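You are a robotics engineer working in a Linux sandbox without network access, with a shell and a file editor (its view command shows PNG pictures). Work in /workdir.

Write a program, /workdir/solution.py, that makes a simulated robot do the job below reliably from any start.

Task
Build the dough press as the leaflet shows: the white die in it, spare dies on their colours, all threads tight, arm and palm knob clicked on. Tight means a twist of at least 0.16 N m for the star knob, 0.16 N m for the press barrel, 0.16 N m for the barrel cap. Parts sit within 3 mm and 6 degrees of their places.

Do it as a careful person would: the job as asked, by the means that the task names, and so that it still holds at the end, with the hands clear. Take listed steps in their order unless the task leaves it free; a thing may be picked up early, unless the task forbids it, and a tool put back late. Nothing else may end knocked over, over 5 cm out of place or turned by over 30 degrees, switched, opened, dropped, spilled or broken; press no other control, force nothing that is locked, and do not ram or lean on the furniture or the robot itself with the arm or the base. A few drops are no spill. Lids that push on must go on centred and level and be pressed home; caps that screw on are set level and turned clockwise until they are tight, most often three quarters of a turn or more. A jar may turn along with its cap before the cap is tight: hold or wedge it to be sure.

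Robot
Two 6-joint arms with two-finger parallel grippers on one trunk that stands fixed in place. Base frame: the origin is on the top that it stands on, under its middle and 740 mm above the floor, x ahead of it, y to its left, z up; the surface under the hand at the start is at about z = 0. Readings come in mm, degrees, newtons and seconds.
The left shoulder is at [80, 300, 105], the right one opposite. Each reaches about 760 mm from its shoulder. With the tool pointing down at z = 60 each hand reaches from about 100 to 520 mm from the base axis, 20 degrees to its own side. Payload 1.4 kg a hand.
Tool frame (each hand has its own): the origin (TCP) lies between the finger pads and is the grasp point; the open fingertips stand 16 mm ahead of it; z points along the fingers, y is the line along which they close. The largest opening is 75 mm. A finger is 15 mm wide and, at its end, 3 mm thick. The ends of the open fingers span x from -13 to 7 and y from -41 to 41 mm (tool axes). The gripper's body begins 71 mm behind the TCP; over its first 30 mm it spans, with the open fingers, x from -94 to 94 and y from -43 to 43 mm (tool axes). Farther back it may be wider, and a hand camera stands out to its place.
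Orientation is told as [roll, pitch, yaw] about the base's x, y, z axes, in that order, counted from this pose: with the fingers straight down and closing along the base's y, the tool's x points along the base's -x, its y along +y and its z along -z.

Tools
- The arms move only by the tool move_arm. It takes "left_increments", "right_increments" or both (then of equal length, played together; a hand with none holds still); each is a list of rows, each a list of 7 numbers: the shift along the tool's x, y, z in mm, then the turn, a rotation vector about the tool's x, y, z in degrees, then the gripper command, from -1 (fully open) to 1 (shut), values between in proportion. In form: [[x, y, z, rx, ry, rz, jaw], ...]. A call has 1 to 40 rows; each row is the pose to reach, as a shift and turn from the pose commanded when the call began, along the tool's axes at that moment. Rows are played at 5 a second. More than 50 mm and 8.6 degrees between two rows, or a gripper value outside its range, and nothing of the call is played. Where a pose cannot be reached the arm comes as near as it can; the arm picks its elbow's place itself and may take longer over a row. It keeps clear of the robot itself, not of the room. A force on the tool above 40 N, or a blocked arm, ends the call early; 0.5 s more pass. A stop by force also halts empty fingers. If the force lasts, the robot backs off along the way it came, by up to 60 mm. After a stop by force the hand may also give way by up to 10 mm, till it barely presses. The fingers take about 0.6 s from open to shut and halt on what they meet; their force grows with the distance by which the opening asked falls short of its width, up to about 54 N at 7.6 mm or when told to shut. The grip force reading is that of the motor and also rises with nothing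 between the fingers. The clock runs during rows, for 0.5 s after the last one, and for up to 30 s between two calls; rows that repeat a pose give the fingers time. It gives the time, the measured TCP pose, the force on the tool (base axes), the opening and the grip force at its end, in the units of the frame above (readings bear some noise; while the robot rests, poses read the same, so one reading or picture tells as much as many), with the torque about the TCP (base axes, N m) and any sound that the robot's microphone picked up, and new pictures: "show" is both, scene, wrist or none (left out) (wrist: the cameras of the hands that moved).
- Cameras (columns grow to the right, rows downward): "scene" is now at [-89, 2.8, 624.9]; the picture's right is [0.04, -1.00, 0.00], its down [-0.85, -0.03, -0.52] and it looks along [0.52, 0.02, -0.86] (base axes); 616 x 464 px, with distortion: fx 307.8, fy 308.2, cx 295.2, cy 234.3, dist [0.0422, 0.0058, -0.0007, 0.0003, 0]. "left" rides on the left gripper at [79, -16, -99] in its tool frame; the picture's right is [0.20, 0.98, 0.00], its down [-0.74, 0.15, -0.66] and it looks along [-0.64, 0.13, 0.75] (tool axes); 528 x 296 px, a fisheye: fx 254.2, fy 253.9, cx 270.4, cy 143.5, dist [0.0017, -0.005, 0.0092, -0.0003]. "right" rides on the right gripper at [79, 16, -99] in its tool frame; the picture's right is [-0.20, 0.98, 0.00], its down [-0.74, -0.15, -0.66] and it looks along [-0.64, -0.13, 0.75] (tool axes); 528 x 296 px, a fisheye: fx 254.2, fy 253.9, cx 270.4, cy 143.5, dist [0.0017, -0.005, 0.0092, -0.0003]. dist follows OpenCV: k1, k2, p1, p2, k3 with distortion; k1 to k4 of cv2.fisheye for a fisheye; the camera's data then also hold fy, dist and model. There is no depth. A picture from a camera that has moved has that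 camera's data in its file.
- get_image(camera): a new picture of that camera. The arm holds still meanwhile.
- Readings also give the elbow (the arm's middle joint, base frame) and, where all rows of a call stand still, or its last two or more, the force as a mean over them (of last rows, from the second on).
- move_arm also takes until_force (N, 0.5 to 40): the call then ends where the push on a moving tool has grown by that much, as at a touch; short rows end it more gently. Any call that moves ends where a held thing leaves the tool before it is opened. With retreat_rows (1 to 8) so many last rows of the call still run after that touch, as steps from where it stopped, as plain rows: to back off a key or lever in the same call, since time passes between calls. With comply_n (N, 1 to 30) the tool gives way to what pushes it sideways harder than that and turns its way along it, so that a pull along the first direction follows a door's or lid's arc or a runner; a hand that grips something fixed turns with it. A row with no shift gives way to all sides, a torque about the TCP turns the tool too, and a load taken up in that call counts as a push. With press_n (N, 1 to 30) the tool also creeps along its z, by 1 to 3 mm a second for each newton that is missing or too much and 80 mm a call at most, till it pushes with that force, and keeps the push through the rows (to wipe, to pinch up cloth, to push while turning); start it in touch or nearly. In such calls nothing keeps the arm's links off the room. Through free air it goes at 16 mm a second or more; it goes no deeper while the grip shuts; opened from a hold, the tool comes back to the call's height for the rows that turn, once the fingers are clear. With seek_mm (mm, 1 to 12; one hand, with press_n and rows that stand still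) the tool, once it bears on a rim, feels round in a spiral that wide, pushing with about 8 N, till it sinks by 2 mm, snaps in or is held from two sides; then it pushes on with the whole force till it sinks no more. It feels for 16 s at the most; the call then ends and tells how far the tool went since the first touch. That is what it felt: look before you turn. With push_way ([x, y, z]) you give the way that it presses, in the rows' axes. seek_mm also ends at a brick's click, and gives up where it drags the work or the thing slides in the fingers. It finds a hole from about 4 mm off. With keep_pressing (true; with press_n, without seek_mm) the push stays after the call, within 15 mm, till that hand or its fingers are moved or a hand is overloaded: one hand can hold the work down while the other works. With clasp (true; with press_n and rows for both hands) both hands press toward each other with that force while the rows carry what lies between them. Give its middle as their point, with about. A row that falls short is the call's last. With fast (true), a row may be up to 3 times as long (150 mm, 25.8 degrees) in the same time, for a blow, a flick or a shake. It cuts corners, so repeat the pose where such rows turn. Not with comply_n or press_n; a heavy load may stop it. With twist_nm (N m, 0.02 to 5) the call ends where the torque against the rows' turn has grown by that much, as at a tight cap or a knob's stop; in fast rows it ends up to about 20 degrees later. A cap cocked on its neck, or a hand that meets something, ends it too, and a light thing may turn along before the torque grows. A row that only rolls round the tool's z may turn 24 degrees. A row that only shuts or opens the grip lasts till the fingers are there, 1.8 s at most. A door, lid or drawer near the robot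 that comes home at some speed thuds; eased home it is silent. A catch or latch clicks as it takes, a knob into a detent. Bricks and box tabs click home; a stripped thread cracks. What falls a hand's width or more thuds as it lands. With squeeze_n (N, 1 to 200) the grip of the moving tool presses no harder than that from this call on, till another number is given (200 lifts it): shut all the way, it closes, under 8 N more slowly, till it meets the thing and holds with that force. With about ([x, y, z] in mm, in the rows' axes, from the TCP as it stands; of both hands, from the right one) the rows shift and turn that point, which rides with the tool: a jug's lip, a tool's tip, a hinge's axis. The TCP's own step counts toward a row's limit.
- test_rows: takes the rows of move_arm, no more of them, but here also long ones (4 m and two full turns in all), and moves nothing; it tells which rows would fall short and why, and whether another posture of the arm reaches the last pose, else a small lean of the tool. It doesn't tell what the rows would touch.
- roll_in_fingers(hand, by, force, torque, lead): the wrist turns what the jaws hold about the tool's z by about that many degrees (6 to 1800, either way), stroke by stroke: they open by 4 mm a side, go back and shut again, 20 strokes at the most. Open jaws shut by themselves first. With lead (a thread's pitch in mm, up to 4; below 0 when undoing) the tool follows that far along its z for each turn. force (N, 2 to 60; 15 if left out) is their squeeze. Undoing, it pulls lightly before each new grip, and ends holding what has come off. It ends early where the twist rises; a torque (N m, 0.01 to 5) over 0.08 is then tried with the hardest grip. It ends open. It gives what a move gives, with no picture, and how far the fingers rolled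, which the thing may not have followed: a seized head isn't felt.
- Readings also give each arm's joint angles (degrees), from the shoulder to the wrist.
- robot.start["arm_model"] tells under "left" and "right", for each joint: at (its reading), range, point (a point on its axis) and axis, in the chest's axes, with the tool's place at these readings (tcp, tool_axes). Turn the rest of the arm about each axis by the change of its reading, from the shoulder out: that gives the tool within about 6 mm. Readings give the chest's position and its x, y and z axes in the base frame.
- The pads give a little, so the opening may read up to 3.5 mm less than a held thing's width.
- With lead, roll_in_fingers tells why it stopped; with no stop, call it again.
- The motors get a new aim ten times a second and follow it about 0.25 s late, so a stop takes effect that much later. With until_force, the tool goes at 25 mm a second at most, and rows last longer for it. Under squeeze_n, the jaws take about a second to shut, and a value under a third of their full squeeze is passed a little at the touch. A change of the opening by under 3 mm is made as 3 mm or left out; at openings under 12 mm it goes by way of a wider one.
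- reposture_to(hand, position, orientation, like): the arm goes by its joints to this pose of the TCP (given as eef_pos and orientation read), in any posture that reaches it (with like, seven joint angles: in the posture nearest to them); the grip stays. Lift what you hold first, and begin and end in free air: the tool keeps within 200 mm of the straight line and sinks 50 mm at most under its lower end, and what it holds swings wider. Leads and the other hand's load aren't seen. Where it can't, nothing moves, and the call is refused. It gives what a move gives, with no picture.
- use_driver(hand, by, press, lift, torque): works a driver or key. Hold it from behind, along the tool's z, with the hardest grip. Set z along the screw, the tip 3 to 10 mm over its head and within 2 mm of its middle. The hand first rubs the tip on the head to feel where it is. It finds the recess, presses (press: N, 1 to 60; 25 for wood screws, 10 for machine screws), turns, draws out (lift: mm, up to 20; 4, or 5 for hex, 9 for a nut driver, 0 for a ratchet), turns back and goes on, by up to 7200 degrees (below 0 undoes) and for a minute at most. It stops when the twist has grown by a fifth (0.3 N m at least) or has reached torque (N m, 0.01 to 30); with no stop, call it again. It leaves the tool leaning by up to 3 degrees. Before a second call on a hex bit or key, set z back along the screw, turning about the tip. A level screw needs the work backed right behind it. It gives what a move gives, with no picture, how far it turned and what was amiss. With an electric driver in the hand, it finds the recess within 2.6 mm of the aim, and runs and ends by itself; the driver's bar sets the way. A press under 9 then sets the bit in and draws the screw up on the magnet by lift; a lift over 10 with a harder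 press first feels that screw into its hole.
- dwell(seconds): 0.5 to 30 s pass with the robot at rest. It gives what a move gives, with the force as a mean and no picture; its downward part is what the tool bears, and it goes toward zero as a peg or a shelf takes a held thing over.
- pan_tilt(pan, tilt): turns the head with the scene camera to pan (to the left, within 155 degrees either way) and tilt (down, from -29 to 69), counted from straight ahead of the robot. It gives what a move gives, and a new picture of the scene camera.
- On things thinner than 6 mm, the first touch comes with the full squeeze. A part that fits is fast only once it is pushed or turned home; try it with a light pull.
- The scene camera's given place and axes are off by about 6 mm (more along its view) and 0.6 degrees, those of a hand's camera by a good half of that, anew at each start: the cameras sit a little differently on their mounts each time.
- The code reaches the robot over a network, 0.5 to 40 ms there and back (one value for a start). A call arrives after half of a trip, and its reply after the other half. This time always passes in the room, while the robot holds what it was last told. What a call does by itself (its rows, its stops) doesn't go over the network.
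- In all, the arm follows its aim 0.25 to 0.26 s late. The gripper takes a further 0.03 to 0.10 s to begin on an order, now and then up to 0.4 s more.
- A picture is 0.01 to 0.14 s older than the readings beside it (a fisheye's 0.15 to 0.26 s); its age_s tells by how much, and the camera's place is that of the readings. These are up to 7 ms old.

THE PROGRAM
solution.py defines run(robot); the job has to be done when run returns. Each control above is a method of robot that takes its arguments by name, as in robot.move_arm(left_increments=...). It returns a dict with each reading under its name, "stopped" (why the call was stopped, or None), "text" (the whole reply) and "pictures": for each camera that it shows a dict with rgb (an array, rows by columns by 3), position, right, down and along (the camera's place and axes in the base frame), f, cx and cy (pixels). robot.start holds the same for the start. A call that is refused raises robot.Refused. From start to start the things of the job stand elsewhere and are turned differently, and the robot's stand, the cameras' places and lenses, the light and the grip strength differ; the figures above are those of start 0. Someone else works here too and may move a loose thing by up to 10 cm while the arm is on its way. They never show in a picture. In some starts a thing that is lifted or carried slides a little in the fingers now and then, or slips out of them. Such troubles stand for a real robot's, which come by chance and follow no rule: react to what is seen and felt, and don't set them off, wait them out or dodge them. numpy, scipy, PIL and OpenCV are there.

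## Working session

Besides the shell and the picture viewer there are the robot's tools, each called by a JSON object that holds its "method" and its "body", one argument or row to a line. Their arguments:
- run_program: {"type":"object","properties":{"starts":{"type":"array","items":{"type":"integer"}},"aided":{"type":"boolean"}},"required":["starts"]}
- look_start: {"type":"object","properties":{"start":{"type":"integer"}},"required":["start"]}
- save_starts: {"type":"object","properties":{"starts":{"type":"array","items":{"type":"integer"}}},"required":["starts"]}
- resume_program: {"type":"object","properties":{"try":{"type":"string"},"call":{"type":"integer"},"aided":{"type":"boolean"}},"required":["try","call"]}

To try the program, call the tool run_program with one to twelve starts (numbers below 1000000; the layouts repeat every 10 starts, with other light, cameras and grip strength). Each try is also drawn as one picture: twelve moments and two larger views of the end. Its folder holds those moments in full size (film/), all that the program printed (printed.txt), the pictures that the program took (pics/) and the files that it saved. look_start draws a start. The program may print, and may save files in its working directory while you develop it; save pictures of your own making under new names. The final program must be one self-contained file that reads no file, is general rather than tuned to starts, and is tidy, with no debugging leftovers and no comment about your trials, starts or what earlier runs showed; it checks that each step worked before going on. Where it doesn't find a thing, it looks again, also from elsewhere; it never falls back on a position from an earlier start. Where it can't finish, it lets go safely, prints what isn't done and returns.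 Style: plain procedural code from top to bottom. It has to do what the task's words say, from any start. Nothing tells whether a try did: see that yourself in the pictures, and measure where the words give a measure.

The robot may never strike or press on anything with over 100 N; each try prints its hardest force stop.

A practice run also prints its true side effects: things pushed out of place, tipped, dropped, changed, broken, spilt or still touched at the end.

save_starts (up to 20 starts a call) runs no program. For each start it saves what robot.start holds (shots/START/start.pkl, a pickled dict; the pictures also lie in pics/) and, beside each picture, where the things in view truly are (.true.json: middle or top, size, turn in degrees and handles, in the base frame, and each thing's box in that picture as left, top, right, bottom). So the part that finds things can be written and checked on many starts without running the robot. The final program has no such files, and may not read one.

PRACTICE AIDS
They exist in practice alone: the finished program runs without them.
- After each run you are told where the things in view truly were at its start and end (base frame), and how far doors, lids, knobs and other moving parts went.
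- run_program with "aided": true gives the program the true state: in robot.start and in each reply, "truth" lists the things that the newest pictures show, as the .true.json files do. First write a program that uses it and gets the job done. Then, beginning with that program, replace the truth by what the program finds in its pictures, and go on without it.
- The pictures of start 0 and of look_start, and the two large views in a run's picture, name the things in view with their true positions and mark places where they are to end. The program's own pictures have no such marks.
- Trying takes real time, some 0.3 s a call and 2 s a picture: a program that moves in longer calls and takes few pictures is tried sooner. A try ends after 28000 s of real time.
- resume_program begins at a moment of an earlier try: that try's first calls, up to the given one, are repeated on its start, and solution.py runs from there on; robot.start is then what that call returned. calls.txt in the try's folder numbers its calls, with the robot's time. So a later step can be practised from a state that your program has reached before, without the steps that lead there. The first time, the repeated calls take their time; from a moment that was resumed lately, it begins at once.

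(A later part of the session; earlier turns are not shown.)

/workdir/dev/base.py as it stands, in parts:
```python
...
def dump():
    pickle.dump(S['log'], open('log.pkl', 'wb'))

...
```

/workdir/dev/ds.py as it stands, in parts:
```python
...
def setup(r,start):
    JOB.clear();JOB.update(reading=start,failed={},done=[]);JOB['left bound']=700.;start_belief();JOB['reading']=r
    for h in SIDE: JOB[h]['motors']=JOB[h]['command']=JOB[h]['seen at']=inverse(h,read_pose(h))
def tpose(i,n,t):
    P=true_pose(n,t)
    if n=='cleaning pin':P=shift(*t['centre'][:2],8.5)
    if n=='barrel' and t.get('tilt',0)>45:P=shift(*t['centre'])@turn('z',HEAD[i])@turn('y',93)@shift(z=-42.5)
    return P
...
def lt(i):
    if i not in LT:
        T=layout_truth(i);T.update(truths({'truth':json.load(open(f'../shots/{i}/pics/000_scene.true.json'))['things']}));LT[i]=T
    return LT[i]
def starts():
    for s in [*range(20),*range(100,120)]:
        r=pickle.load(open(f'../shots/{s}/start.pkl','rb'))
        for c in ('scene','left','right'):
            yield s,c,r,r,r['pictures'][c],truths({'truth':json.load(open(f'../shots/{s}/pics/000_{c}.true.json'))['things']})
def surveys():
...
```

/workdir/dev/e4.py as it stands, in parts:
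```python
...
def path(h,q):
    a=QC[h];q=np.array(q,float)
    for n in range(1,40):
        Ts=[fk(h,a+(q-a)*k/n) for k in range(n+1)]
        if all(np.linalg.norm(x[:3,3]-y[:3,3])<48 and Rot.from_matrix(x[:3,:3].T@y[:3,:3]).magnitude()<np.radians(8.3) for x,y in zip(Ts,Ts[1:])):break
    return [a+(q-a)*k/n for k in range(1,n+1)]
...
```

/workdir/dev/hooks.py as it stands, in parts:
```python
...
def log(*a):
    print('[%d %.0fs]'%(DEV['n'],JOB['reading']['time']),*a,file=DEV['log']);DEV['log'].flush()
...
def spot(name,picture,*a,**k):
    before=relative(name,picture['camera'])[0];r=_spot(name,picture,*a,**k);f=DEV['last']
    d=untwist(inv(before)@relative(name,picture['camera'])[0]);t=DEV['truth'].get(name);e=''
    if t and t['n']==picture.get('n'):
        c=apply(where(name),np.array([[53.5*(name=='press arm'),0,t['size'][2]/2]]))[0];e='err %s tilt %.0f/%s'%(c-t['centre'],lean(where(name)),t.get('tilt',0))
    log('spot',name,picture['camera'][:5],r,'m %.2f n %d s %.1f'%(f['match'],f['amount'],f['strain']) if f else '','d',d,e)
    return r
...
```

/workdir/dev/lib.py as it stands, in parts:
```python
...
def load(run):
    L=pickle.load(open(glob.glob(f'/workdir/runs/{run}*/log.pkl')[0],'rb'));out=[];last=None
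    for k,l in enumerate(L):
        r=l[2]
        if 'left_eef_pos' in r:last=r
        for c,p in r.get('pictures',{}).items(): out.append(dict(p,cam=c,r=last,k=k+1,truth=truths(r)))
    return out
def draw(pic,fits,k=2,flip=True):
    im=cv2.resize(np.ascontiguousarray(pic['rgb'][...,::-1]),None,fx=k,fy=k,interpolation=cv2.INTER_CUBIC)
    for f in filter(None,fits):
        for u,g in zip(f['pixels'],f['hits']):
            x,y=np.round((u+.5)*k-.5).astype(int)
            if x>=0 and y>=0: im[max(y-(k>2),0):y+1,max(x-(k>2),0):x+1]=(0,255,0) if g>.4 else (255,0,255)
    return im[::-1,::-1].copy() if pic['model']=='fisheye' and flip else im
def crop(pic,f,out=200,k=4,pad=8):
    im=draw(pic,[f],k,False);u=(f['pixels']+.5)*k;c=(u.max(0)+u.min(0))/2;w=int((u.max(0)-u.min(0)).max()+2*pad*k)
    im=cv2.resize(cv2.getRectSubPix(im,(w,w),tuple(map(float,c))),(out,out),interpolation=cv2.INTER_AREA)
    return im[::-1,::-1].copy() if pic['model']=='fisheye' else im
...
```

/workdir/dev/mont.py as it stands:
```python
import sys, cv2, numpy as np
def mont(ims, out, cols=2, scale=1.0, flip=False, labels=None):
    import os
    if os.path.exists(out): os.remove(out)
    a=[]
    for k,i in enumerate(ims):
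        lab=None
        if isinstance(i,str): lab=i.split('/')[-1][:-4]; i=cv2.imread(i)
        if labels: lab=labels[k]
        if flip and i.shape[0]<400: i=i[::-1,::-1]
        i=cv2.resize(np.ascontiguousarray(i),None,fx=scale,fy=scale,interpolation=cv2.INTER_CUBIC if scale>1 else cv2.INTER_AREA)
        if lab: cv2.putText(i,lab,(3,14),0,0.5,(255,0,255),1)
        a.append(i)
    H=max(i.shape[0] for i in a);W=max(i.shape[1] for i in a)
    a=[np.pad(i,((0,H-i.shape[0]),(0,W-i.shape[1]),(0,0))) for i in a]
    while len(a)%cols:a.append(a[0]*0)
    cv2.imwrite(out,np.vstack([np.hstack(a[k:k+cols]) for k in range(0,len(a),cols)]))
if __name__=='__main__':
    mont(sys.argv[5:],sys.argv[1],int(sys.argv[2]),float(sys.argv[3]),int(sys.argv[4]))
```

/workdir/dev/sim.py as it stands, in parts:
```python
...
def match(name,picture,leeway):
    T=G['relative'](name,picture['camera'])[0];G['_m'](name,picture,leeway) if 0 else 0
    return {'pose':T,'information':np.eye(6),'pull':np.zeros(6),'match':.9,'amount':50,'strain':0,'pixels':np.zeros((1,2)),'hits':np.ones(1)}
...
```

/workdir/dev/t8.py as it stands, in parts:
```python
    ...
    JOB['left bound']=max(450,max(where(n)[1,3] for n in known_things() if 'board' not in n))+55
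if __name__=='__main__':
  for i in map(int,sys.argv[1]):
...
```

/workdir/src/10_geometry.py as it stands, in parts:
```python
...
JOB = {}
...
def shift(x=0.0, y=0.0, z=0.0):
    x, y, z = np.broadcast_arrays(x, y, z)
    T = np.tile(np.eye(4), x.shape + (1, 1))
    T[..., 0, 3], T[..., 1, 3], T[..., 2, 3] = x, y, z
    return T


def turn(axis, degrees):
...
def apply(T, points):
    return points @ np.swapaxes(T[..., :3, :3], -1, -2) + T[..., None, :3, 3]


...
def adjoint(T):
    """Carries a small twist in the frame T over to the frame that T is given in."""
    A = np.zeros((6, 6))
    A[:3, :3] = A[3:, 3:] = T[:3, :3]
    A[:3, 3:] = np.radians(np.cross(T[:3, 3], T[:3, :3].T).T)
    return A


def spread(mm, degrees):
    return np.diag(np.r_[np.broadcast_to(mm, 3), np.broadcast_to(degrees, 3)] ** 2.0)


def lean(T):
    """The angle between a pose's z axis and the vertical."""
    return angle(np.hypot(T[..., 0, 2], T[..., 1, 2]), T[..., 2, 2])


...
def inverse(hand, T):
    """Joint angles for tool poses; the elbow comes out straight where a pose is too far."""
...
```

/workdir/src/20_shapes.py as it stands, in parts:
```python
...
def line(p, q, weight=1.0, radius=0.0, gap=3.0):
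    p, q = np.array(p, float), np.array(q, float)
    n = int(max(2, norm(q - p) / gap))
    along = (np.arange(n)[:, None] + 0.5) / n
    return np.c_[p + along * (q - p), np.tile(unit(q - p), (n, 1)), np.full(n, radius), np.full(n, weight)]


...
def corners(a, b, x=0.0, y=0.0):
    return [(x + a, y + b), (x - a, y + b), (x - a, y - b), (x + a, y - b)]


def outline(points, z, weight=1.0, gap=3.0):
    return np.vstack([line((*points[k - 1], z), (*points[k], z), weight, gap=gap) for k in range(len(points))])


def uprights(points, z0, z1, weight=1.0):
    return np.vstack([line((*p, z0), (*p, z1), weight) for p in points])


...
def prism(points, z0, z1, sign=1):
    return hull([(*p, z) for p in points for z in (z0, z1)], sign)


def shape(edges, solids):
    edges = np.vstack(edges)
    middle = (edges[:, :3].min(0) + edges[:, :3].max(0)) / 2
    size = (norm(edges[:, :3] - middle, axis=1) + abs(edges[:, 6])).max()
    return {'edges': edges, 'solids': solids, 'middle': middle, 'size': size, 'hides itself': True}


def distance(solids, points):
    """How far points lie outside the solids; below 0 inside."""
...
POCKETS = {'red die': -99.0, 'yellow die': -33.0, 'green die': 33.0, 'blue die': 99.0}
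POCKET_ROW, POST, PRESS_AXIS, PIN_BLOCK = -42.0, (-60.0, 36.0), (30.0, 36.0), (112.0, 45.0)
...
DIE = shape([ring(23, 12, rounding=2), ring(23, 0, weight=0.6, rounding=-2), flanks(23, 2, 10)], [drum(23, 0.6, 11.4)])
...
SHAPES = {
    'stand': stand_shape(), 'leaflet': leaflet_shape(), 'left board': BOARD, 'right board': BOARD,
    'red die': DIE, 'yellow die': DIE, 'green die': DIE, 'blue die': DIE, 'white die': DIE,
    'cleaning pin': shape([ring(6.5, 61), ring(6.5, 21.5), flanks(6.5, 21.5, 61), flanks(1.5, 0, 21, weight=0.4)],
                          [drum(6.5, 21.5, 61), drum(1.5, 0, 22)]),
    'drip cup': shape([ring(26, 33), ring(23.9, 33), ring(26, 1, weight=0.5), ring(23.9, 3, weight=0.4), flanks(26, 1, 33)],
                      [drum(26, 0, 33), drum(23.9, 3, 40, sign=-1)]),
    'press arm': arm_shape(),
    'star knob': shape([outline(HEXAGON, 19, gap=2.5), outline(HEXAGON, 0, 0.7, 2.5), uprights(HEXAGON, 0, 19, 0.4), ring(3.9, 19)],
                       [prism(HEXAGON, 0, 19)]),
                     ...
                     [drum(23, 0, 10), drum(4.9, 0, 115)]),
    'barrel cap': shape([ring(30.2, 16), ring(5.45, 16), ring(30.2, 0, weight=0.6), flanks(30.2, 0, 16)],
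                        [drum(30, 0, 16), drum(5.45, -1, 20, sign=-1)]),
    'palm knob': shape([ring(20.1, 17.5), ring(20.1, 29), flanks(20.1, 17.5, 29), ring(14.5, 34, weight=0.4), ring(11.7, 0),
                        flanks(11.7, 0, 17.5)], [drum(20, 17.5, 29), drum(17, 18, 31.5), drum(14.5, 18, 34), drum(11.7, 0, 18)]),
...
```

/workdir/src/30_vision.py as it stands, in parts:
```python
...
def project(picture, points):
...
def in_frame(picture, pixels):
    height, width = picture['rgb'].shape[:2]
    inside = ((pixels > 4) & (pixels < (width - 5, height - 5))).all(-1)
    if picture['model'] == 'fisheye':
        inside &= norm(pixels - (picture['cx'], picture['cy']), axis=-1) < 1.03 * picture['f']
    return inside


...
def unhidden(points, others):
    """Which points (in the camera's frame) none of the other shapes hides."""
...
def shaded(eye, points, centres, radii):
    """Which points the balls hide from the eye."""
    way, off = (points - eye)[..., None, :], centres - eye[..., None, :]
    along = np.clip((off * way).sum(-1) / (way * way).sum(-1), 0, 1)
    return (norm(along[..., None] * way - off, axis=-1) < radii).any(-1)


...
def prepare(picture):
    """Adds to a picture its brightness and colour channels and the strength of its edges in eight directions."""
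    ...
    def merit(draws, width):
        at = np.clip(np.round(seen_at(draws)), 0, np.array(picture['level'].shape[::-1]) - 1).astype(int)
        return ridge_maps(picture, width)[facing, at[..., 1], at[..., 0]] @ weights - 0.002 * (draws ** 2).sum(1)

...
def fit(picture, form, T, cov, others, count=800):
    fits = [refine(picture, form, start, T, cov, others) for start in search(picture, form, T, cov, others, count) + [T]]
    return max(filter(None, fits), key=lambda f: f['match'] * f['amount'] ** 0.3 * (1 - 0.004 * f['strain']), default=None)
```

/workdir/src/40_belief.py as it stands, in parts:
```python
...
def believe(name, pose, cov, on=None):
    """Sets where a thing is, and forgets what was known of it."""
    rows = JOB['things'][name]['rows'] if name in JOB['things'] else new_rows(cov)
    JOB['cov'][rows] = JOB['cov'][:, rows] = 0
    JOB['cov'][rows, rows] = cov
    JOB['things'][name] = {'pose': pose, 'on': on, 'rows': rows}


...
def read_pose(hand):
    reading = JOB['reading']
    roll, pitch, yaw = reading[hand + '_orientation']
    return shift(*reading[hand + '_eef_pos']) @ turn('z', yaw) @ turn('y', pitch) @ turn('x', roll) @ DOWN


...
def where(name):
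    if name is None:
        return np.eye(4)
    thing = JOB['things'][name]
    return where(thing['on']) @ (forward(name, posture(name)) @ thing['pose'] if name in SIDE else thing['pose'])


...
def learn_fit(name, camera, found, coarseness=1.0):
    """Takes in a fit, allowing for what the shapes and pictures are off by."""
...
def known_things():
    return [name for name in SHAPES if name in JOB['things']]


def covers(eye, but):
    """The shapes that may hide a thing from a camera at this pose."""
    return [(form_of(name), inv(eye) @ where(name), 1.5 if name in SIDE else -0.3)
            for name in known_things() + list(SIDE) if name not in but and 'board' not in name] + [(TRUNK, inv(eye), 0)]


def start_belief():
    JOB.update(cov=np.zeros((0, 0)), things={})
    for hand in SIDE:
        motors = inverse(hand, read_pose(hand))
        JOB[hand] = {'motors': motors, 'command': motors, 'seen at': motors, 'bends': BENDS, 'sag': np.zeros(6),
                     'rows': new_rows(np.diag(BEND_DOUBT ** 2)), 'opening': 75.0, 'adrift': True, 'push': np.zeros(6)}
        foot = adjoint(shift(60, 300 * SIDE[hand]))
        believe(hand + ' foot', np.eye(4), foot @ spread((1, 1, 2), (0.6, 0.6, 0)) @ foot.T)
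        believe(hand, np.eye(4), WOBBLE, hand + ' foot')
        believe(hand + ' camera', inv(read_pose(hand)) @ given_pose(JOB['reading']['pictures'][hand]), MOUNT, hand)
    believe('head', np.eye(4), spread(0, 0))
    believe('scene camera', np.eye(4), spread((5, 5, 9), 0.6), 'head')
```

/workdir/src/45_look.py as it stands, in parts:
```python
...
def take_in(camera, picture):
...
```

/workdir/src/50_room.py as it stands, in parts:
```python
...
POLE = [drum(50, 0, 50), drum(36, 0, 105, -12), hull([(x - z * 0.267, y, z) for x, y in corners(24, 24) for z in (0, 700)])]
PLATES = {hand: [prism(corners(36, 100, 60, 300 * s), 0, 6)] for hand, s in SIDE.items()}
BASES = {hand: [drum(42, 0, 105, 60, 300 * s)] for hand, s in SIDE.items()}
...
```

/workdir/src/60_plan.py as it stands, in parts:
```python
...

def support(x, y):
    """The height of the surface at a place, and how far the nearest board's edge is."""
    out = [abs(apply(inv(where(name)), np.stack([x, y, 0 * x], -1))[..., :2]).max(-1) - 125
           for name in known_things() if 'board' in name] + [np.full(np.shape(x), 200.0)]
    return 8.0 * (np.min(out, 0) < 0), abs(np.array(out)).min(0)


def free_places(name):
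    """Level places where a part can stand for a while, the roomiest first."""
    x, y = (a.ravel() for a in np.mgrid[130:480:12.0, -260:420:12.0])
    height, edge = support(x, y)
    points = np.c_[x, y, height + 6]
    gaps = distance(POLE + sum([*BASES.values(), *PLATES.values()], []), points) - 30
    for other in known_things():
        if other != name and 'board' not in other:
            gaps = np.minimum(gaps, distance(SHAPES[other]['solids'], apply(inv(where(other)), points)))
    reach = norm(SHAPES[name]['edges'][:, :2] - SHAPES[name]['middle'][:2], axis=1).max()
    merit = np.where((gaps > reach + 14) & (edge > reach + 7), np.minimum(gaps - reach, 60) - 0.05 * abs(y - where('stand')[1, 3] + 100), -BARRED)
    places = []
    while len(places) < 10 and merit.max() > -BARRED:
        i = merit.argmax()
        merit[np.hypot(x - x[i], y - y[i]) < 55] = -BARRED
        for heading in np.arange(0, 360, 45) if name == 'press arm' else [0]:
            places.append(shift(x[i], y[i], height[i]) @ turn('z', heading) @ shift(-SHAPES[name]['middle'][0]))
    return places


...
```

```bash
cd /workdir/dev; grep -h "spot cleaning pin" ../runs/010_start1*/log.txt ../runs/011*/log.txt | head -8 | cut -c1-150; python3 - <<'E'
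from lib import *
ims=[];lab=[]
sq=corners(12.5,12.5)
H=shape([outline(sq,30),outline(sq,8),uprights(sq,8,30)],[prism(sq,0,30)])
for f in sorted(glob.glob('../runs/01[01]_start1*/v*.pkl')):
    J,R,p,T=pickle.load(open(f,'rb'));JOB.clear();JOB.update(J);JOB['reading']=R
    t=JOB['things'].get('cleaning pin')
    if not t or t['on'] or p['camera']!='left camera': continue
    P=inv(where(p['camera']))@shift(*where('cleaning pin')[:2,3],0)
    if norm(P[:3,3])>230 or not in_frame(p,project(p,P[:3,3][None]))[0] or P[2,3]<0: continue
    p['arms']=(np.zeros((0,3)),np.zeros(0));p=prepare(p)
    k=fit(p,H,P,spread(3,(1,1,3)),[])
    if k: ims.append(crop(p,k,300,6,25));lab.append(f[8:26]+' %.2f'%k['match'])
    if len(ims)==8:break
mont(ims,'../pics/a.png',4,labels=lab)
E
```

```text
[18 39s] spot cleaning pin left  True m 0.80 n 51 s 1.6 d [ 0.8  1.3 -0.5  1.5 -1.7  0. ] err [-0.3  0.2 -0.2] tilt 2/0
[25 52s] spot cleaning pin left  None m 0.81 n 21 s 0.3 d [ 0.  0.  0.  0. -0.  0.] err [ 1.2 -2.2 -2.2] tilt 1/1
[27 54s] spot cleaning pin left  None m 0.78 n 20 s 2.5 d [ 0.  0. -0.  0. -0. -0.] err [ 0.8 -1.5 -2.3] tilt 0/2
[32 59s] spot cleaning pin left  None m 0.78 n 21 s 0.3 d [ 0.  0.  0. -0. -0.  0.] err [ 0.4 -2.  -0.8] tilt 0/2
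[35 63s] spot cleaning pin left  None m 0.84 n 17 s 2.7 d [-0. -0.  0.  0.  0.  0.] err [-0.1 -1.9 -1.1] tilt 0/2
[38 67s] spot cleaning pin left  True m 0.84 n 48 s 1.0 d [ 0.2  1.1 -0.7  1.7 -1.9 -0.2] err [ 1.5 -1.1 -0.9] tilt 2/0
[18 39s] spot cleaning pin left  True m 0.83 n 50 s 2.0 d [ 1.3  1.9 -1.3  1.7 -1.7  0. ] err [ 0.2  0.6 -0.4] tilt 2/0
[24 51s] spot cleaning pin left  None m 0.73 n 19 s 0.1 d [-0. -0.  0.  0. -0. -0.] err [ 0.2 -0.1  1.2] tilt 0/2
```

View /workdir/pics/a.png

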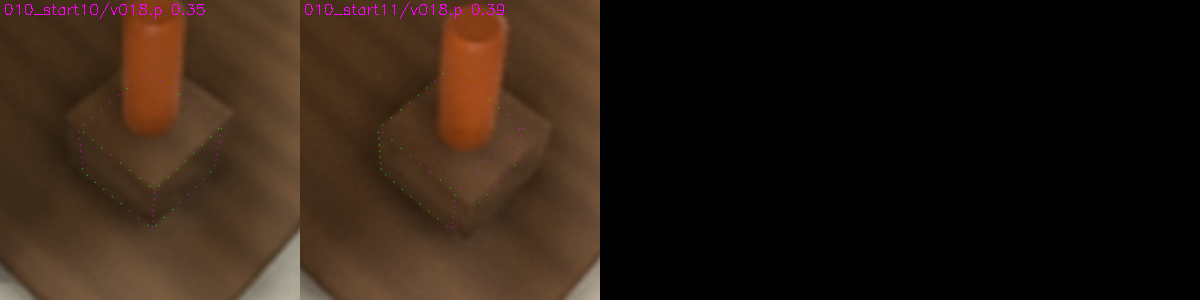

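```bash
cd /workdir; cat > src/47_find.py <<'E'
# ---------------------------------------------------------------- finding things
# A tint is log(red / green), log(blue / green) and log(brightness), less those of the table's wood.

def dots(r, z, x=0.0, y=0.0, count=8):
    a = np.arange(count) * 2 * np.pi / count
    return np.c_[x + r * np.cos(a), y + r * np.sin(a), np.full(count, z)]


TINTS = {'red': ((0.68, 0.18, -0.38), (0.14, 0.13, 0.4)), 'yellow': ((0.07, -0.83, -0.35), (0.1, 0.26, 0.5)),
         'green': ((-0.76, -0.19, -0.45), (0.15, 0.12, 0.4)), 'blue': ((-0.58, 0.78, -0.38), (0.14, 0.13, 0.4)),
         'white': ((-0.17, 0.28, 0.28), (0.06, 0.08, 0.3)), 'orange': ((0.44, -0.44, -0.35), (0.11, 0.18, 0.4)),
         'steel': ((-0.18, 0.29, -0.25), (0.07, 0.09, 0.4)), 'black': ((-0.16, 0.29, -0.85), (0.08, 0.12, 0.3)),
         'neck': ((0.02, -0.25, -0.4), (0.1, 0.3, 0.45)), 'pale wood': ((-0.03, 0.03, 0.2), (0.04, 0.06, 0.15)),
         'dark wood': ((0.085, 0.02, -0.36), (0.035, 0.07, 0.22)), 'napkin': ((-0.36, 0.06, -0.4), (0.11, 0.11, 0.5))}
PATCHES = {**{name: {name[:-4]: np.r_[dots(18, 12), dots(8, 12, count=4)]} for name in [*POCKETS, 'white die']},
           'stand': {'white': np.array([(x, y, 16) for x in (-122, -80, -20, 70, 122) for y in (-5, 62)]),
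                     **{name[:-4]: dots(8, 12, x, POCKET_ROW, 3) for name, x in POCKETS.items()}},
           'leaflet': {'white': np.array([(134 * f - 96, y, 265 * f) for f in (0.03, 0.3, 0.6, 0.9) for y in (-203, -60, 100, 203)])},
           **dict.fromkeys(['left board', 'right board'], {'dark wood': outline(corners(112, 112), 8, gap=40)[:, :3]}),
           'cleaning pin': {'orange': line((0, 0, 26), (0, 0, 60), gap=5)[:, :3]}, 'drip cup': {'steel': np.r_[dots(16, 33), dots(6, 33, count=3)]},
           'press arm': {'white': np.array([(x, y, 11) for x in (-11, 20, 34, 48) for y in (-5, 5)]), 'neck': dots(24, 19, 90)},
           'star knob': {'black': dots(11, 19)}, 'barrel': {'yellow': np.r_[dots(17, 25, count=4), dots(17, 43, count=5), dots(17, 62, count=4)]},
           'plunger': {'white': dots(16, 10)}, 'barrel cap': {'yellow': np.r_[dots(25, 14), dots(14, 16, count=4)]},
           'palm knob': {'pale wood': np.r_[dots(13, 30), dots(4, 33, count=3)]}}
FIXTURES = ('stand', 'leaflet', 'left board', 'right board')
FINDING_ORDER = (*FIXTURES, 'press arm', 'barrel', 'plunger', 'barrel cap', *POCKETS, 'white die', 'cleaning pin', 'star knob',
                 'drip cup', 'palm knob')
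TABLE = np.array([[-70.0, -540.0], [660.0, 730.0]])
NOWHERE = shift(-5000)


def lost(name):
    return where(name)[0, 3] < -2000


def support(x, y):
    """The height of the surface at a place, and how far the nearest board's edge is."""
    out = [abs(apply(inv(where(name)), np.stack([x, y, 0 * x], -1))[..., :2]).max(-1) - 125 for name in FIXTURES[2:]]
    return 8.0 * (np.min(out, 0) < 0), abs(np.array(out)).min(0)


def ground(picture):
    """For every third pixel, the point of the table behind it, and whether no arm or known thing is in the way."""
    eye = where(picture['camera'])
    if 'rays' not in picture:
        pixels = np.stack(np.meshgrid(*(np.arange(1.0, n, 3) for n in picture['level'].shape[::-1])), -1)
        lens = np.array([[picture['f'], 0, picture['cx']], [0, picture['fy'], picture['cy']], [0, 0, 1]])
        model = cv2.fisheye if picture['model'] == 'fisheye' else cv2
        rays = model.undistortPoints(pixels.reshape(-1, 1, 2), lens, np.array(picture['dist'], float))[:, 0]
        picture['rays'] = np.c_[rays, np.ones(len(rays))], in_frame(picture, pixels)
    rays, usable = picture['rays']
    points = rays * ((eye[2, 3] - 9) / np.maximum(-rays @ eye[2, :3], 1e-3))[:, None]
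    placed = apply(eye, points)
    free = usable.ravel() & (abs(placed[:, :2] - TABLE.mean(0)) < (TABLE[1] - TABLE[0]) / 2 + 300).all(1)
    free[free] = ~shaded(np.zeros(3), points[free], *picture['arms'])
    free[free] = unhidden(points[free], covers(eye, []))
    return placed.reshape(*usable.shape, 3), free.reshape(usable.shape)


def tints_of(picture):
    """Each pixel's tint, and whether it may show a thing that is not yet known."""
    points, free = ground(picture)
    logs = np.log(picture['smooth'] + 6) @ np.array([[1, -1, 0], [0, -1, 1], [1 / 3] * 3], np.float32).T
    bare = free & (abs(points[..., :2] - (300, 50)) < (260, 500)).all(-1)
    if bare.sum() > 1500:
        on_board = support(*points[bare][:, :2].T)[0][:, None] > 0
        JOB['wood'][picture['camera']] = np.median(logs[1::3, 1::3][bare] - on_board * TINTS['dark wood'][0], 0)
    free = cv2.resize(free.astype(np.float32), None, fx=3, fy=3)
    return logs - JOB['wood'].get(picture['camera'], (0.26, -0.43, 4.67)), np.pad(free, (0, 2))[:logs.shape[0], :logs.shape[1]]


def likeness(tints, colour):
    mean, width = TINTS[colour]
    return 1 / (1 + (((tints - mean) / width) ** 2).sum(-1) ** 2 / 16)


def colour_merit(name, picture, maps, free, poses):
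    """How well the thing's colours are seen where these poses put them, and how little of the first is seen around."""
    def share(values, points):
        at = np.round(project(picture, points)).astype(int)
        u, v = np.clip(at[..., 0], 0, free.shape[1] - 1), np.clip(at[..., 1], 0, free.shape[0] - 1)
        weights = free[v, u] * (points[..., 2] > 0)
        return (values[v, u] * weights).sum(-1) / np.maximum(weights.sum(-1), 0.6 * weights.shape[-1])

    T, form, patches = inv(where(picture['camera'])) @ poses, SHAPES[name], PATCHES[name]
    inner = np.mean([share(maps[colour], apply(T, points)) for colour, points in patches.items()], 0)
    if name in FIXTURES:
        halo = apply(T, (form['edges'][::len(form['edges']) // 20, :3] - form['middle']) * 1.12 + form['middle'])
    else:
        halo = apply(T, next(iter(patches.values())).mean(0)[None]) + dots(min(form['size'], 50) + 8, 0, count=12)
    return inner, share(maps[next(iter(patches))], halo) * (name != 'stand')


def resting_poses(name):
    """The ways in which a thing may lie, its middle over the origin."""
    form, poses = SHAPES[name], []
    for tilt in (0, 93) if name == 'barrel' else (0,):
        T = turn('y', tilt) @ shift(*-form['middle'])
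        T = shift(z=-apply(T, form['edges'][:, :3])[:, 2].min()) @ T if tilt else shift(*-form['middle'][:2])
        headings = (np.arange(-135, -44, 7.5) if name == 'stand' else np.arange(-16, 17, 8) if name in FIXTURES
                    else np.arange(0, 360, 15) if tilt or name == 'press arm' else [0])
        poses += list(turn('z', np.array(headings)) @ T)
    return np.array(poses)


def resting_doubt(name, pose):
    """How far from a guessed pose a thing may lie; at a board's edge it may lean."""
    middle, size = SHAPES[name]['middle'], SHAPES[name]['size']
    centre = apply(pose, middle[None])[0]
    if name in FIXTURES:
        cov = spread((9, 9, 0.3), (0.15, 0.15, 3))
    else:
        leaning = support(*centre[:2])[1] < size
        heading = 18 if name == 'star knob' else 7
        cov = spread((4, 4, 3), (9, 9, heading)) if leaning else spread((4, 4, 0.7), (1.5, 1.5, heading))
    carry = adjoint(inv(pose) @ shift(*centre))
    return carry @ cov @ carry.T


def sightings(name, picture, region):
    """Fits of a lost thing at the likeliest places within a region, each with its merit."""
    tints, free = tints_of(picture)
    maps = {colour: likeness(tints, colour) for colour in PATCHES[name]}
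    gap = 10 if name in FIXTURES else 5
    x, y = (a.ravel() for a in np.mgrid[region[0, 0]:region[1, 0]:gap, region[0, 1]:region[1, 1]:gap])
    places = shift(x, y, support(x, y)[0] * (name not in FIXTURES))
    size, rests = SHAPES[name]['size'], resting_poses(name)
    if name not in FIXTURES:
        glow = cv2.dilate(cv2.blur(next(iter(maps.values())) * free, (3, 3)), np.ones((15, 15)))
        at = project(picture, apply(inv(where(picture['camera'])), apply(places, SHAPES[name]['middle'][None] * (0, 0, 1))[:, 0]))
        at = np.clip(at, 0, np.array(free.shape[::-1]) - 1).astype(int)
        places = places[(glow[at[:, 1], at[:, 0]] > 0.25) & (clearance(places[:, :3, 3] + (0, 0, 4), name) > 8)]
    if not len(places):
        return []
    merits = np.array([np.subtract(*colour_merit(name, picture, maps, free, places @ rest)) for rest in rests])
    found = []
    for _ in range(3 if name in FIXTURES else 6):
        k, i = np.unravel_index(merits.argmax(), merits.shape)
        if merits[k, i] < max([0.12] + [0.45 * f['colour'] for f in found]):
            break
        merits[:, norm((places - places[i])[:, :2, 3], axis=1) < 0.45 * size] = 0
        guesses = [places[i] @ rests[k]]
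        if name == 'barrel' and k:
            guesses.append(places[i] @ turn('z', 180) @ rests[k])
        for guess in guesses:
            believe(name, guess, resting_doubt(name, guess))
            seen = match(name, picture, 0)
            if seen and seen['amount'] > 15:
                inner, outer = colour_merit(name, picture, maps, free, where(picture['camera']) @ seen['pose'])
                found.append({**seen, 'guess': guess, 'colour': inner - outer, 'inner': inner,
                              'merit': seen['match'] * np.sqrt(max(inner - 0.7 * outer, 0))})
    believe(name, NOWHERE, spread(0, 0))
    return found


def clearance(points, but):
    """How far points are from the robot's feet and all known things but one."""
    gaps = distance(POLE + sum([*BASES.values(), *PLATES.values()], []), points)
    for name in known_things():
        if name not in (but, 'holder') and 'board' not in name and not lost(name):
            gaps = np.minimum(gaps, distance(SHAPES[name]['solids'], apply(inv(where(name)), points)))
    return gaps


def region_of(name):
    """Where a thing is looked for: the leaflet behind the stand, the boards to its sides, all else anywhere."""
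    if name in FIXTURES[1:]:
        offset = {'leaflet': (260, 0), 'left board': (0, 290), 'right board': (0, -290)}[name]
        return where('stand')[:2, 3] + offset + [[-170], [170]]
    return TABLE


def scan(name, picture):
    """Looks for a lost thing all over a picture; tells whether it is found."""
    best = max(sightings(name, picture, region_of(name)), key=lambda found: found['merit'], default=None)
    if not best or best['merit'] < 0.4:
        return False
    believe(name, best['guess'], 2 * resting_doubt(name, best['guess']))
    learn_fit(name, picture['camera'], best)
    return True


E
python3 - <<'E'
def sub(f,a,b):
    s=open(f).read();assert a in s,(f,a);open(f,'w').write(s.replace(a,b))
s=open('src/60_plan.py').read();a=s.index('def support');b=s.index('def free_places');open('src/60_plan.py','w').write(s[:a]+s[b:])
sub('src/20_shapes.py',"    'red die': DIE,","    'holder': shape([outline(corners(15, 15), 30)], [prism(corners(15, 15), 0, 30)]),\n    'red die': DIE,")
sub('src/40_belief.py',"    JOB.update(cov=np.zeros((0, 0)), things={})","    JOB.update(cov=np.zeros((0, 0)), things={}, wood={})\n    for name in SHAPES:\n        believe(name, NOWHERE, spread(0, 0))")
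sub('src/40_belief.py',"    return [name for name in SHAPES if name in JOB['things']]","    return [name for name in SHAPES if not lost(name)]")
sub('src/47_find.py',"and 'board' not in name and not lost(name):","and 'board' not in name:")
E
cd dev; cat > c2.py <<'E'
from ds import *
def data():
    if not os.path.exists('/tmp/ds.pkl'): pickle.dump((list(surveys()),list(starts()),[lt(i) for i in range(10)]),open('/tmp/ds.pkl','wb'))
    return pickle.load(open('/tmp/ds.pkl','rb'))
SV,ST,LTS=data()
def centre(n,P): return apply(P,SHAPES[n]['middle'][None])[0]
def test(s,c,st,r,p,T,show=True):
    i=s%10;setup(r,st);pic=take_in(c,p);A={**LTS[i],**T};out=[];fits=[]
    for n in FINDING_ORDER:
        if c!='scene' and n in FIXTURES:
            if n in A: believe(n,tpose(i,n,A[n]),spread((2,2,.3),(.15,.15,1)));spot(n,pic)
            continue
        t=time.time();F=sightings(n,pic,region_of(n)) if n=='stand' or not lost('stand') else []
        tc=centre(n,tpose(i,n,A[n])) if n in A else np.array([1e4,0,0])
        for f in F:
            P=where(pic['camera'])@f['pose'];f['err']=norm((centre(n,P)-tc)[:2]);f['ok']=f['err']<25
            if n in('barrel','press arm') and f['ok']:
                Q=tpose(i,n,A[n]);k=2 if n=='barrel' else 0;f['ok']=P[:3,k]@Q[:3,k]>.7
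            f['at']=centre(n,P)
        F.sort(key=lambda f:-f['merit'])
        if F and F[0]['merit']>.4:
            b=F[0];believe(n,b['guess'],2*resting_doubt(n,b['guess']));learn_fit(n,pic['camera'],b);fits.append(b)
        out.append((s,c,n,n in T,[{k:f[k] for k in('ok','err','merit','match','colour','inner','amount','at','strain')} for f in F],time.time()-t))
    return out,pic,fits
if __name__=='__main__':
    D={'sv':[d for d in SV if d[1]=='scene'],'st':[d for d in ST if d[1]=='scene'],'h':[d for d in SV if d[1]!='scene']}[sys.argv[1]]
    D=eval('D[%s]'%sys.argv[2]);R=[]
    for d in D:
        t=time.time();o,pic,fits=test(*d);R+=o
        cv2.imwrite('/tmp/det_%s_%d_%s.png'%(sys.argv[1],d[0],d[4].get('k',0)),draw(pic,fits))
        msg=[]
        for s,c,n,vis,F,dt in o:
            g=[f for f in F if f['ok']];b=[f for f in F if not f['ok']]
            gm=g[0]['merit'] if g else 0;bm=b[0]['merit'] if b else 0
            if bm>max(gm-.05,.35) or vis and gm<.45: msg.append('%s%s %.2f/%.2f'%(n,'' if vis else '(h)',gm,bm)+('!%s'%b[0]['at'][:2].round() if bm>gm and bm>.35 else ''))
        print(d[0],d[4].get('k',''),'%.0fs'%(time.time()-t),'; '.join(msg),flush=True)
    pickle.dump(R,open('/tmp/det_%s_%s.pkl'%(sys.argv[1],sys.argv[2].replace(':','_')),'wb'))
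E
export OMP_NUM_THREADS=1 OPENBLAS_NUM_THREADS=1; python3 c2.py sv 0:2
```

```text
20 4 14s barrel 0.00/0.50![ 191. -395.]; green die 0.00/0.36![534. 538.]; drip cup 0.00/0.34
20 5 13s barrel 0.00/0.31; barrel cap 0.00/0.38![ 243. -114.]; drip cup 0.00/0.27
```

```bash
cd /workdir/dev; python3 mont.py ../pics/a.png 1 1 0 /tmp/det_sv_20_4.png; python3 - <<'E'
import pickle,numpy as np
np.set_printoptions(precision=2,suppress=True,linewidth=200)
for s,c,n,vis,F,dt in pickle.load(open('/tmp/det_sv_0_2.pkl','rb')):
    print(n,vis,'%.1fs'%dt,[('OK' if f['ok'] else '--')+' %.2f m%.2f c%.2f i%.2f'%(f['merit'],f['match'],f['colour'],f['inner']) for f in F[:3]])
E
```

```text
stand True 1.0s ['OK 0.80 m0.83 c0.95 i0.95']
leaflet False 0.6s ['OK 0.83 m0.88 c0.84 i0.99', '-- 0.41 m0.61 c0.35 i0.67', '-- 0.29 m0.45 c0.16 i0.96']
left board False 0.5s ['OK 0.65 m0.85 c0.56 i0.65', 'OK 0.28 m0.42 c0.41 i0.52', '-- 0.16 m0.45 c0.05 i0.33']
right board False 0.6s ['OK 0.71 m0.87 c0.61 i0.77', '-- 0.29 m0.50 c0.30 i0.41', '-- 0.22 m0.41 c0.18 i0.52']
press arm True 1.6s ['OK 0.81 m0.84 c0.93 i0.95', '-- 0.45 m0.52 c0.69 i0.79', '-- 0.34 m0.53 c0.39 i0.45']
barrel True 1.3s ['-- 0.50 m0.72 c0.47 i0.56', '-- 0.36 m0.59 c0.35 i0.45', '-- 0.32 m0.44 c0.48 i0.61']
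plunger True 0.8s ['OK 0.79 m0.86 c0.84 i0.86', '-- 0.67 m0.70 c0.88 i0.99', '-- 0.51 m0.74 c0.38 i0.72']
barrel cap True 0.7s ['OK 0.50 m0.88 c0.29 i0.41', '-- 0.38 m0.48 c0.58 i0.70', '-- 0.37 m0.59 c0.35 i0.47']
red die True 0.7s ['OK 0.79 m0.84 c0.89 i0.91', 'OK 0.79 m0.83 c0.89 i0.91', 'OK 0.78 m0.83 c0.87 i0.90']
yellow die True 0.7s ['OK 0.65 m0.74 c0.73 i0.86', 'OK 0.64 m0.73 c0.73 i0.86', 'OK 0.64 m0.74 c0.71 i0.84']
green die True 0.7s ['-- 0.36 m0.69 c0.24 i0.34', '-- 0.35 m0.69 c0.23 i0.34', '-- 0.29 m0.59 c0.20 i0.31']
blue die True 0.7s ['OK 0.88 m0.89 c0.98 i0.99', 'OK 0.88 m0.89 c0.98 i0.99', 'OK 0.87 m0.88 c0.98 i0.99']
white die True 0.7s ['OK 0.78 m0.79 c0.96 i0.99', 'OK 0.77 m0.78 c0.96 i0.99', 'OK 0.76 m0.78 c0.96 i0.98']
cleaning pin True 0.5s ['OK 0.74 m0.76 c0.93 i0.98', 'OK 0.74 m0.76 c0.93 i0.98', 'OK 0.72 m0.75 c0.90 i0.95']
star knob True 0.7s ['OK 0.76 m0.80 c0.88 i0.93', '-- 0.58 m0.66 c0.73 i0.89', '-- 0.47 m0.56 c0.64 i0.87']
drip cup True 0.9s ['-- 0.34 m0.47 c0.48 i0.60', '-- 0.28 m0.48 c0.28 i0.47', '-- 0.27 m0.38 c0.47 i0.59']
palm knob True 0.8s ['OK 0.72 m0.79 c0.82 i0.85', 'OK 0.72 m0.79 c0.82 i0.85', 'OK 0.71 m0.78 c0.82 i0.85']
stand True 1.0s ['OK 0.82 m0.83 c0.97 i0.97']
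leaflet False 0.6s ['OK 0.81 m0.85 c0.86 i0.98', '-- 0.39 m0.60 c0.34 i0.63', '-- 0.33 m0.48 c0.27 i0.94']
left board False 0.5s ['OK 0.68 m0.86 c0.59 i0.68', 'OK 0.38 m0.57 c0.38 i0.56', '-- 0.32 m0.44 c0.46 i0.65']
right board False 0.5s ['OK 0.70 m0.87 c0.58 i0.81', '-- 0.35 m0.53 c0.39 i0.54', '-- 0.25 m0.44 c0.24 i0.58']
press arm True 1.6s ['OK 0.82 m0.84 c0.96 i0.97', '-- 0.42 m0.50 c0.69 i0.75', '-- 0.37 m0.41 c0.82 i0.85']
barrel True 1.3s ['-- 0.31 m0.64 c0.21 i0.32', '-- 0.30 m0.59 c0.23 i0.33', '-- 0.24 m0.37 c0.37 i0.52']
plunger True 0.7s ['OK 0.78 m0.85 c0.83 i0.86', '-- 0.70 m0.75 c0.83 i0.99', '-- 0.30 m0.38 c0.57 i0.79']
barrel cap True 0.7s ['-- 0.38 m0.66 c0.29 i0.40', '-- 0.35 m0.45 c0.57 i0.70', '-- 0.33 m0.44 c0.50 i0.64']
red die True 0.6s ['OK 0.78 m0.80 c0.94 i0.96', 'OK 0.78 m0.79 c0.96 i0.99', 'OK 0.77 m0.79 c0.94 i0.96']
yellow die True 0.6s ['OK 0.65 m0.75 c0.71 i0.89', 'OK 0.65 m0.75 c0.71 i0.89', 'OK 0.65 m0.74 c0.71 i0.89']
green die True 0.6s ['OK 0.46 m0.69 c0.45 i0.46', 'OK 0.46 m0.69 c0.45 i0.46', 'OK 0.44 m0.66 c0.45 i0.46']
blue die True 0.6s ['OK 0.81 m0.82 c0.99 i0.99', 'OK 0.79 m0.80 c0.99 i0.99', 'OK 0.79 m0.80 c0.99 i0.99']
white die True 0.7s ['OK 0.73 m0.74 c0.97 i0.99', 'OK 0.70 m0.71 c0.97 i0.99', '-- 0.30 m0.36 c0.58 i0.92']
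cleaning pin True 0.5s ['OK 0.79 m0.81 c0.93 i0.98', 'OK 0.77 m0.79 c0.94 i0.99', 'OK 0.76 m0.78 c0.94 i0.99']
star knob True 0.7s ['OK 0.74 m0.81 c0.82 i0.86', '-- 0.57 m0.62 c0.80 i0.92', '-- 0.56 m0.62 c0.78 i0.90']
drip cup True 1.0s ['-- 0.27 m0.34 c0.56 i0.71', '-- 0.22 m0.49 c0.15 i0.33', '-- 0.22 m0.48 c0.14 i0.33']
palm knob True 0.8s ['OK 0.70 m0.78 c0.81 i0.84', 'OK 0.70 m0.77 c0.81 i0.84', 'OK 0.70 m0.77 c0.81 i0.84']
```

View /workdir/pics/a.png

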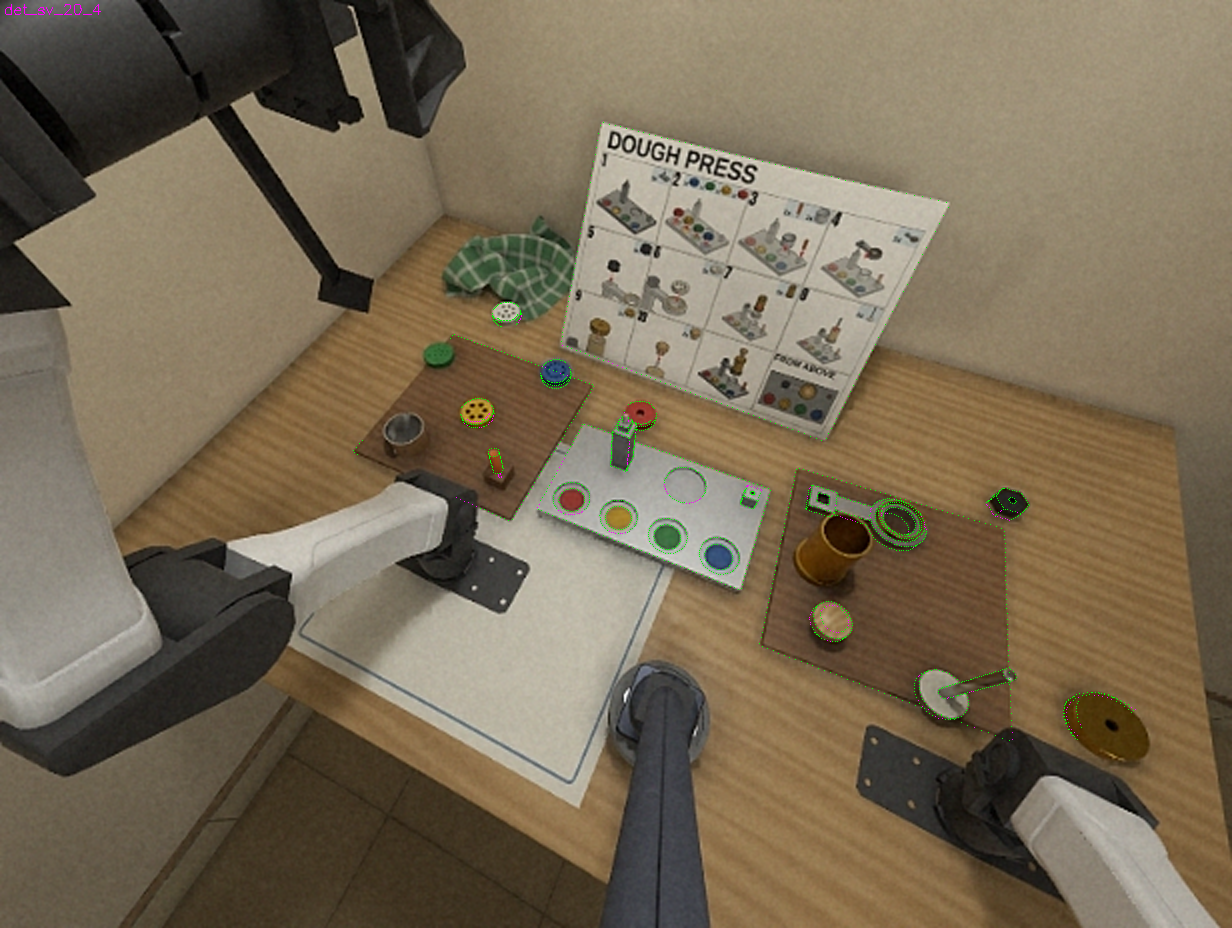

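```bash
cd /workdir/dev; python3 - <<'E'
from c2 import *
s,c,st,r,p,T=SV[0];setup(r,st);pic=take_in(c,p)
for n in FIXTURES: scan(n,pic)
t,free=tints_of(pic)
print(JOB['wood'])
for nm,(u,v) in dict(green=(438,353),cup=(403,428),barrel=(820,560),barrel2=(845,538),barrel3=(835,565),cap=(1090,715)).items(): print(nm,t[v//2,u//2],free[v//2,u//2],pic['rgb'][v//2,u//2])
ims=[(pic['rgb'][...,::-1]*(.3+.7*free[...,None])).astype(np.uint8)]+[np.repeat((likeness(t,k)*255).astype(np.uint8)[...,None],3,2) for k in('green','steel','yellow','pale wood','napkin')]
mont(ims,'../pics/a.png',2)
E
```

```text
{'scene camera': array([ 0.21, -0.38,  4.69])}
green [-0.84 -0.25 -0.41] 0.0 [ 52 104  52]
cup [-0.14  0.27 -0.76] 0.0 [47 43 38]
barrel [ 0.34 -1.29 -1.16] 1.0 [79 43  3]
barrel2 [ 0.35 -0.76 -1.38] 1.0 [54 29  6]
barrel3 [ 0.3  -1.22 -1.17] 1.0 [74 42  2]
cap [ 0.09 -1.03 -0.99] 1.0 [72 53  8]
```

View /workdir/pics/a.png

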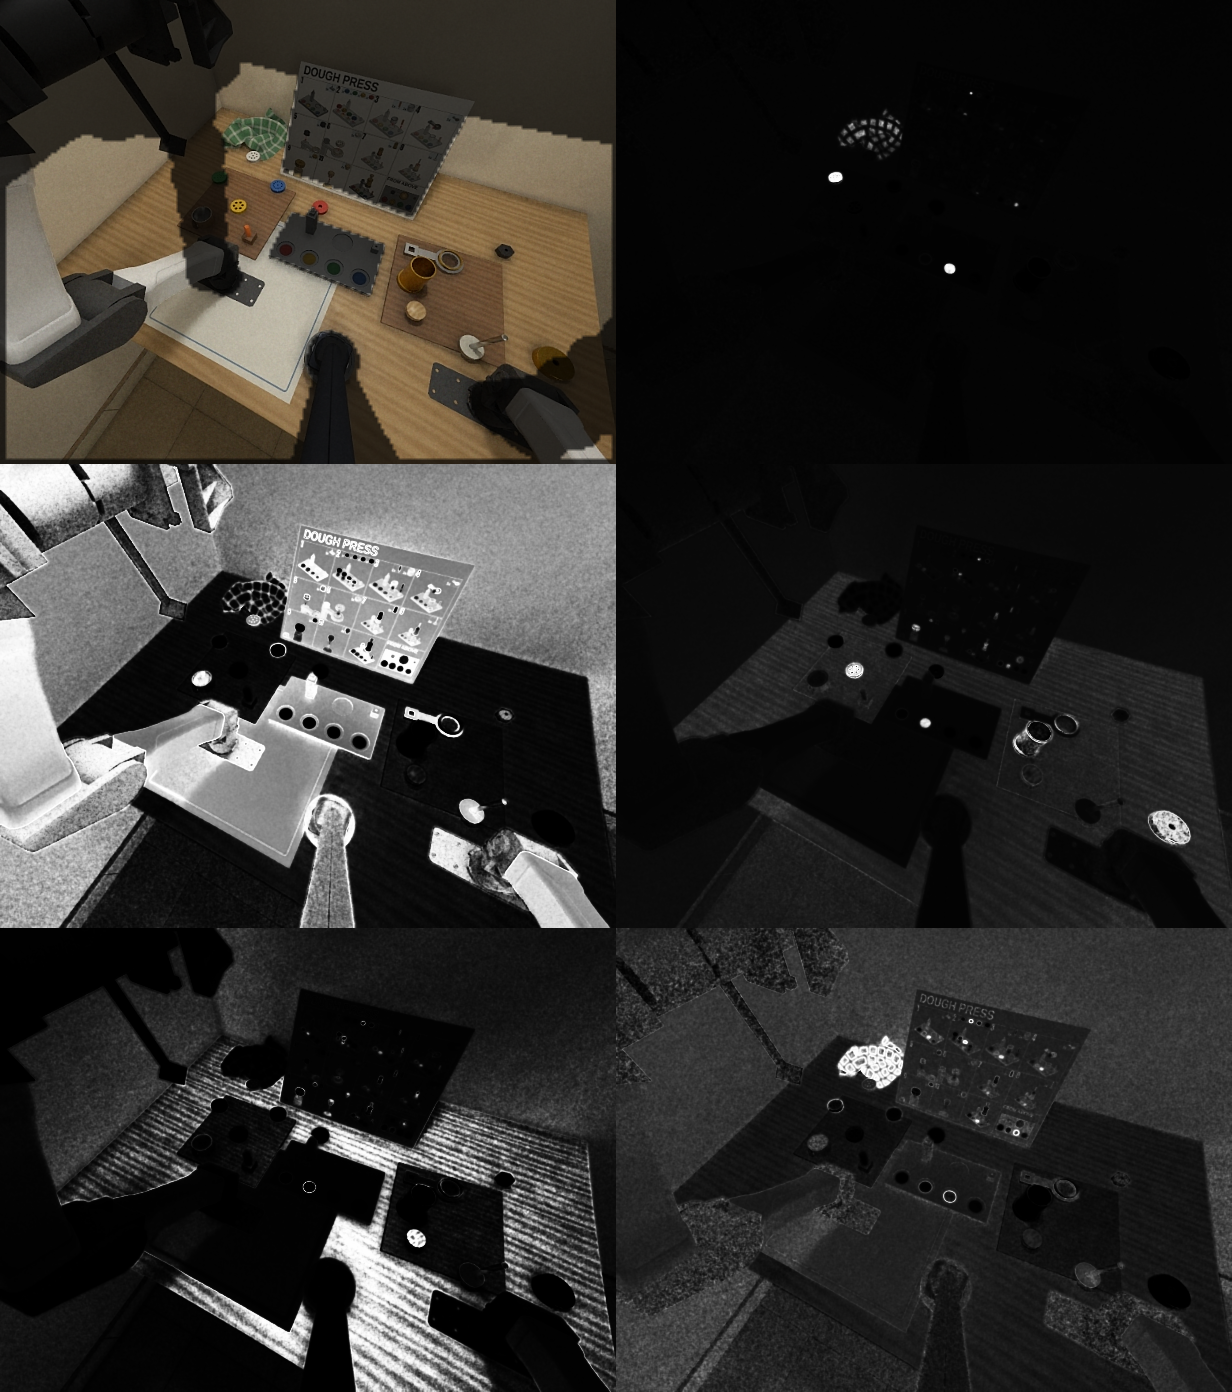

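```bash
cd /workdir; python3 - <<'E'
def sub(f,a,b):
    s=open(f).read();assert a in s,(f,a);open(f,'w').write(s.replace(a,b))
sub('dev/ds.py',"JOB[h]['seen at']=inverse(h,read_pose(h))","JOB[h]['seen at']=inverse(h,read_pose(h)) if abs(inverse(h,read_pose(h))-r[h+'_joint angles']).max()<5 else np.array(r[h+'_joint angles'])")
f='src/47_find.py'
sub(f,"'neck': ((0.02, -0.25, -0.4), (0.1, 0.3, 0.45)), ","'brass': ((0.15, -0.95, -0.55), (0.15, 0.3, 0.7)), 'neck': ((0.02, -0.25, -0.4), (0.1, 0.3, 0.45)),\n         ")
sub(f,"'barrel': {'yellow'","'barrel': {'brass'");sub(f,"'barrel cap': {'yellow'","'barrel cap': {'brass'")
sub(f,"< 0.45 * size] = 0","< max(25, 0.45 * size)] = 0")
E
cd dev; export OMP_NUM_THREADS=1 OPENBLAS_NUM_THREADS=1; python3 c2.py sv 0:10 > /tmp/o1 & python3 c2.py sv 10:20 > /tmp/o2; wait; cat /tmp/o1 /tmp/o2
```

```text
Traceback (most recent call last):
  File "/workdir/dev/c2.py", line 29, in <module>
    t=time.time();o,pic,fits=test(*d);R+=o
                             ~~~~^^^^
  File "/workdir/dev/c2.py", line 8, in test
    i=s%10;setup(r,st);pic=take_in(c,p);A={**LTS[i],**T};out=[];fits=[]
           ~~~~~^^^^^^
  File "/workdir/dev/ds.py", line 5, in setup
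    for h in SIDE: JOB[h]['motors']=JOB[h]['command']=JOB[h]['seen at']=inverse(h,read_pose(h)) if abs(inverse(h,read_pose(h))-r[h+'_joint angles']).max()<5 else np.array(r[h+'_joint angles'])
                                                                                                       ~~~~~~~~~~~~~~~~~~~~~~~^~~~~~~~~~~~~~~~~~~~~
ValueError: operands could not be broadcast together with shapes (6,) (7,) 
Traceback (most recent call last):
  File "/workdir/dev/c2.py", line 29, in <module>
    t=time.time();o,pic,fits=test(*d);R+=o
                             ~~~~^^^^
  File "/workdir/dev/c2.py", line 8, in test
    i=s%10;setup(r,st);pic=take_in(c,p);A={**LTS[i],**T};out=[];fits=[]
           ~~~~~^^^^^^
  File "/workdir/dev/ds.py", line 5, in setup
    for h in SIDE: JOB[h]['motors']=JOB[h]['command']=JOB[h]['seen at']=inverse(h,read_pose(h)) if abs(inverse(h,read_pose(h))-r[h+'_joint angles']).max()<5 else np.array(r[h+'_joint angles'])
                                                                                                       ~~~~~~~~~~~~~~~~~~~~~~~^~~~~~~~~~~~~~~~~~~~~
ValueError: operands could not be broadcast together with shapes (6,) (7,) 
```

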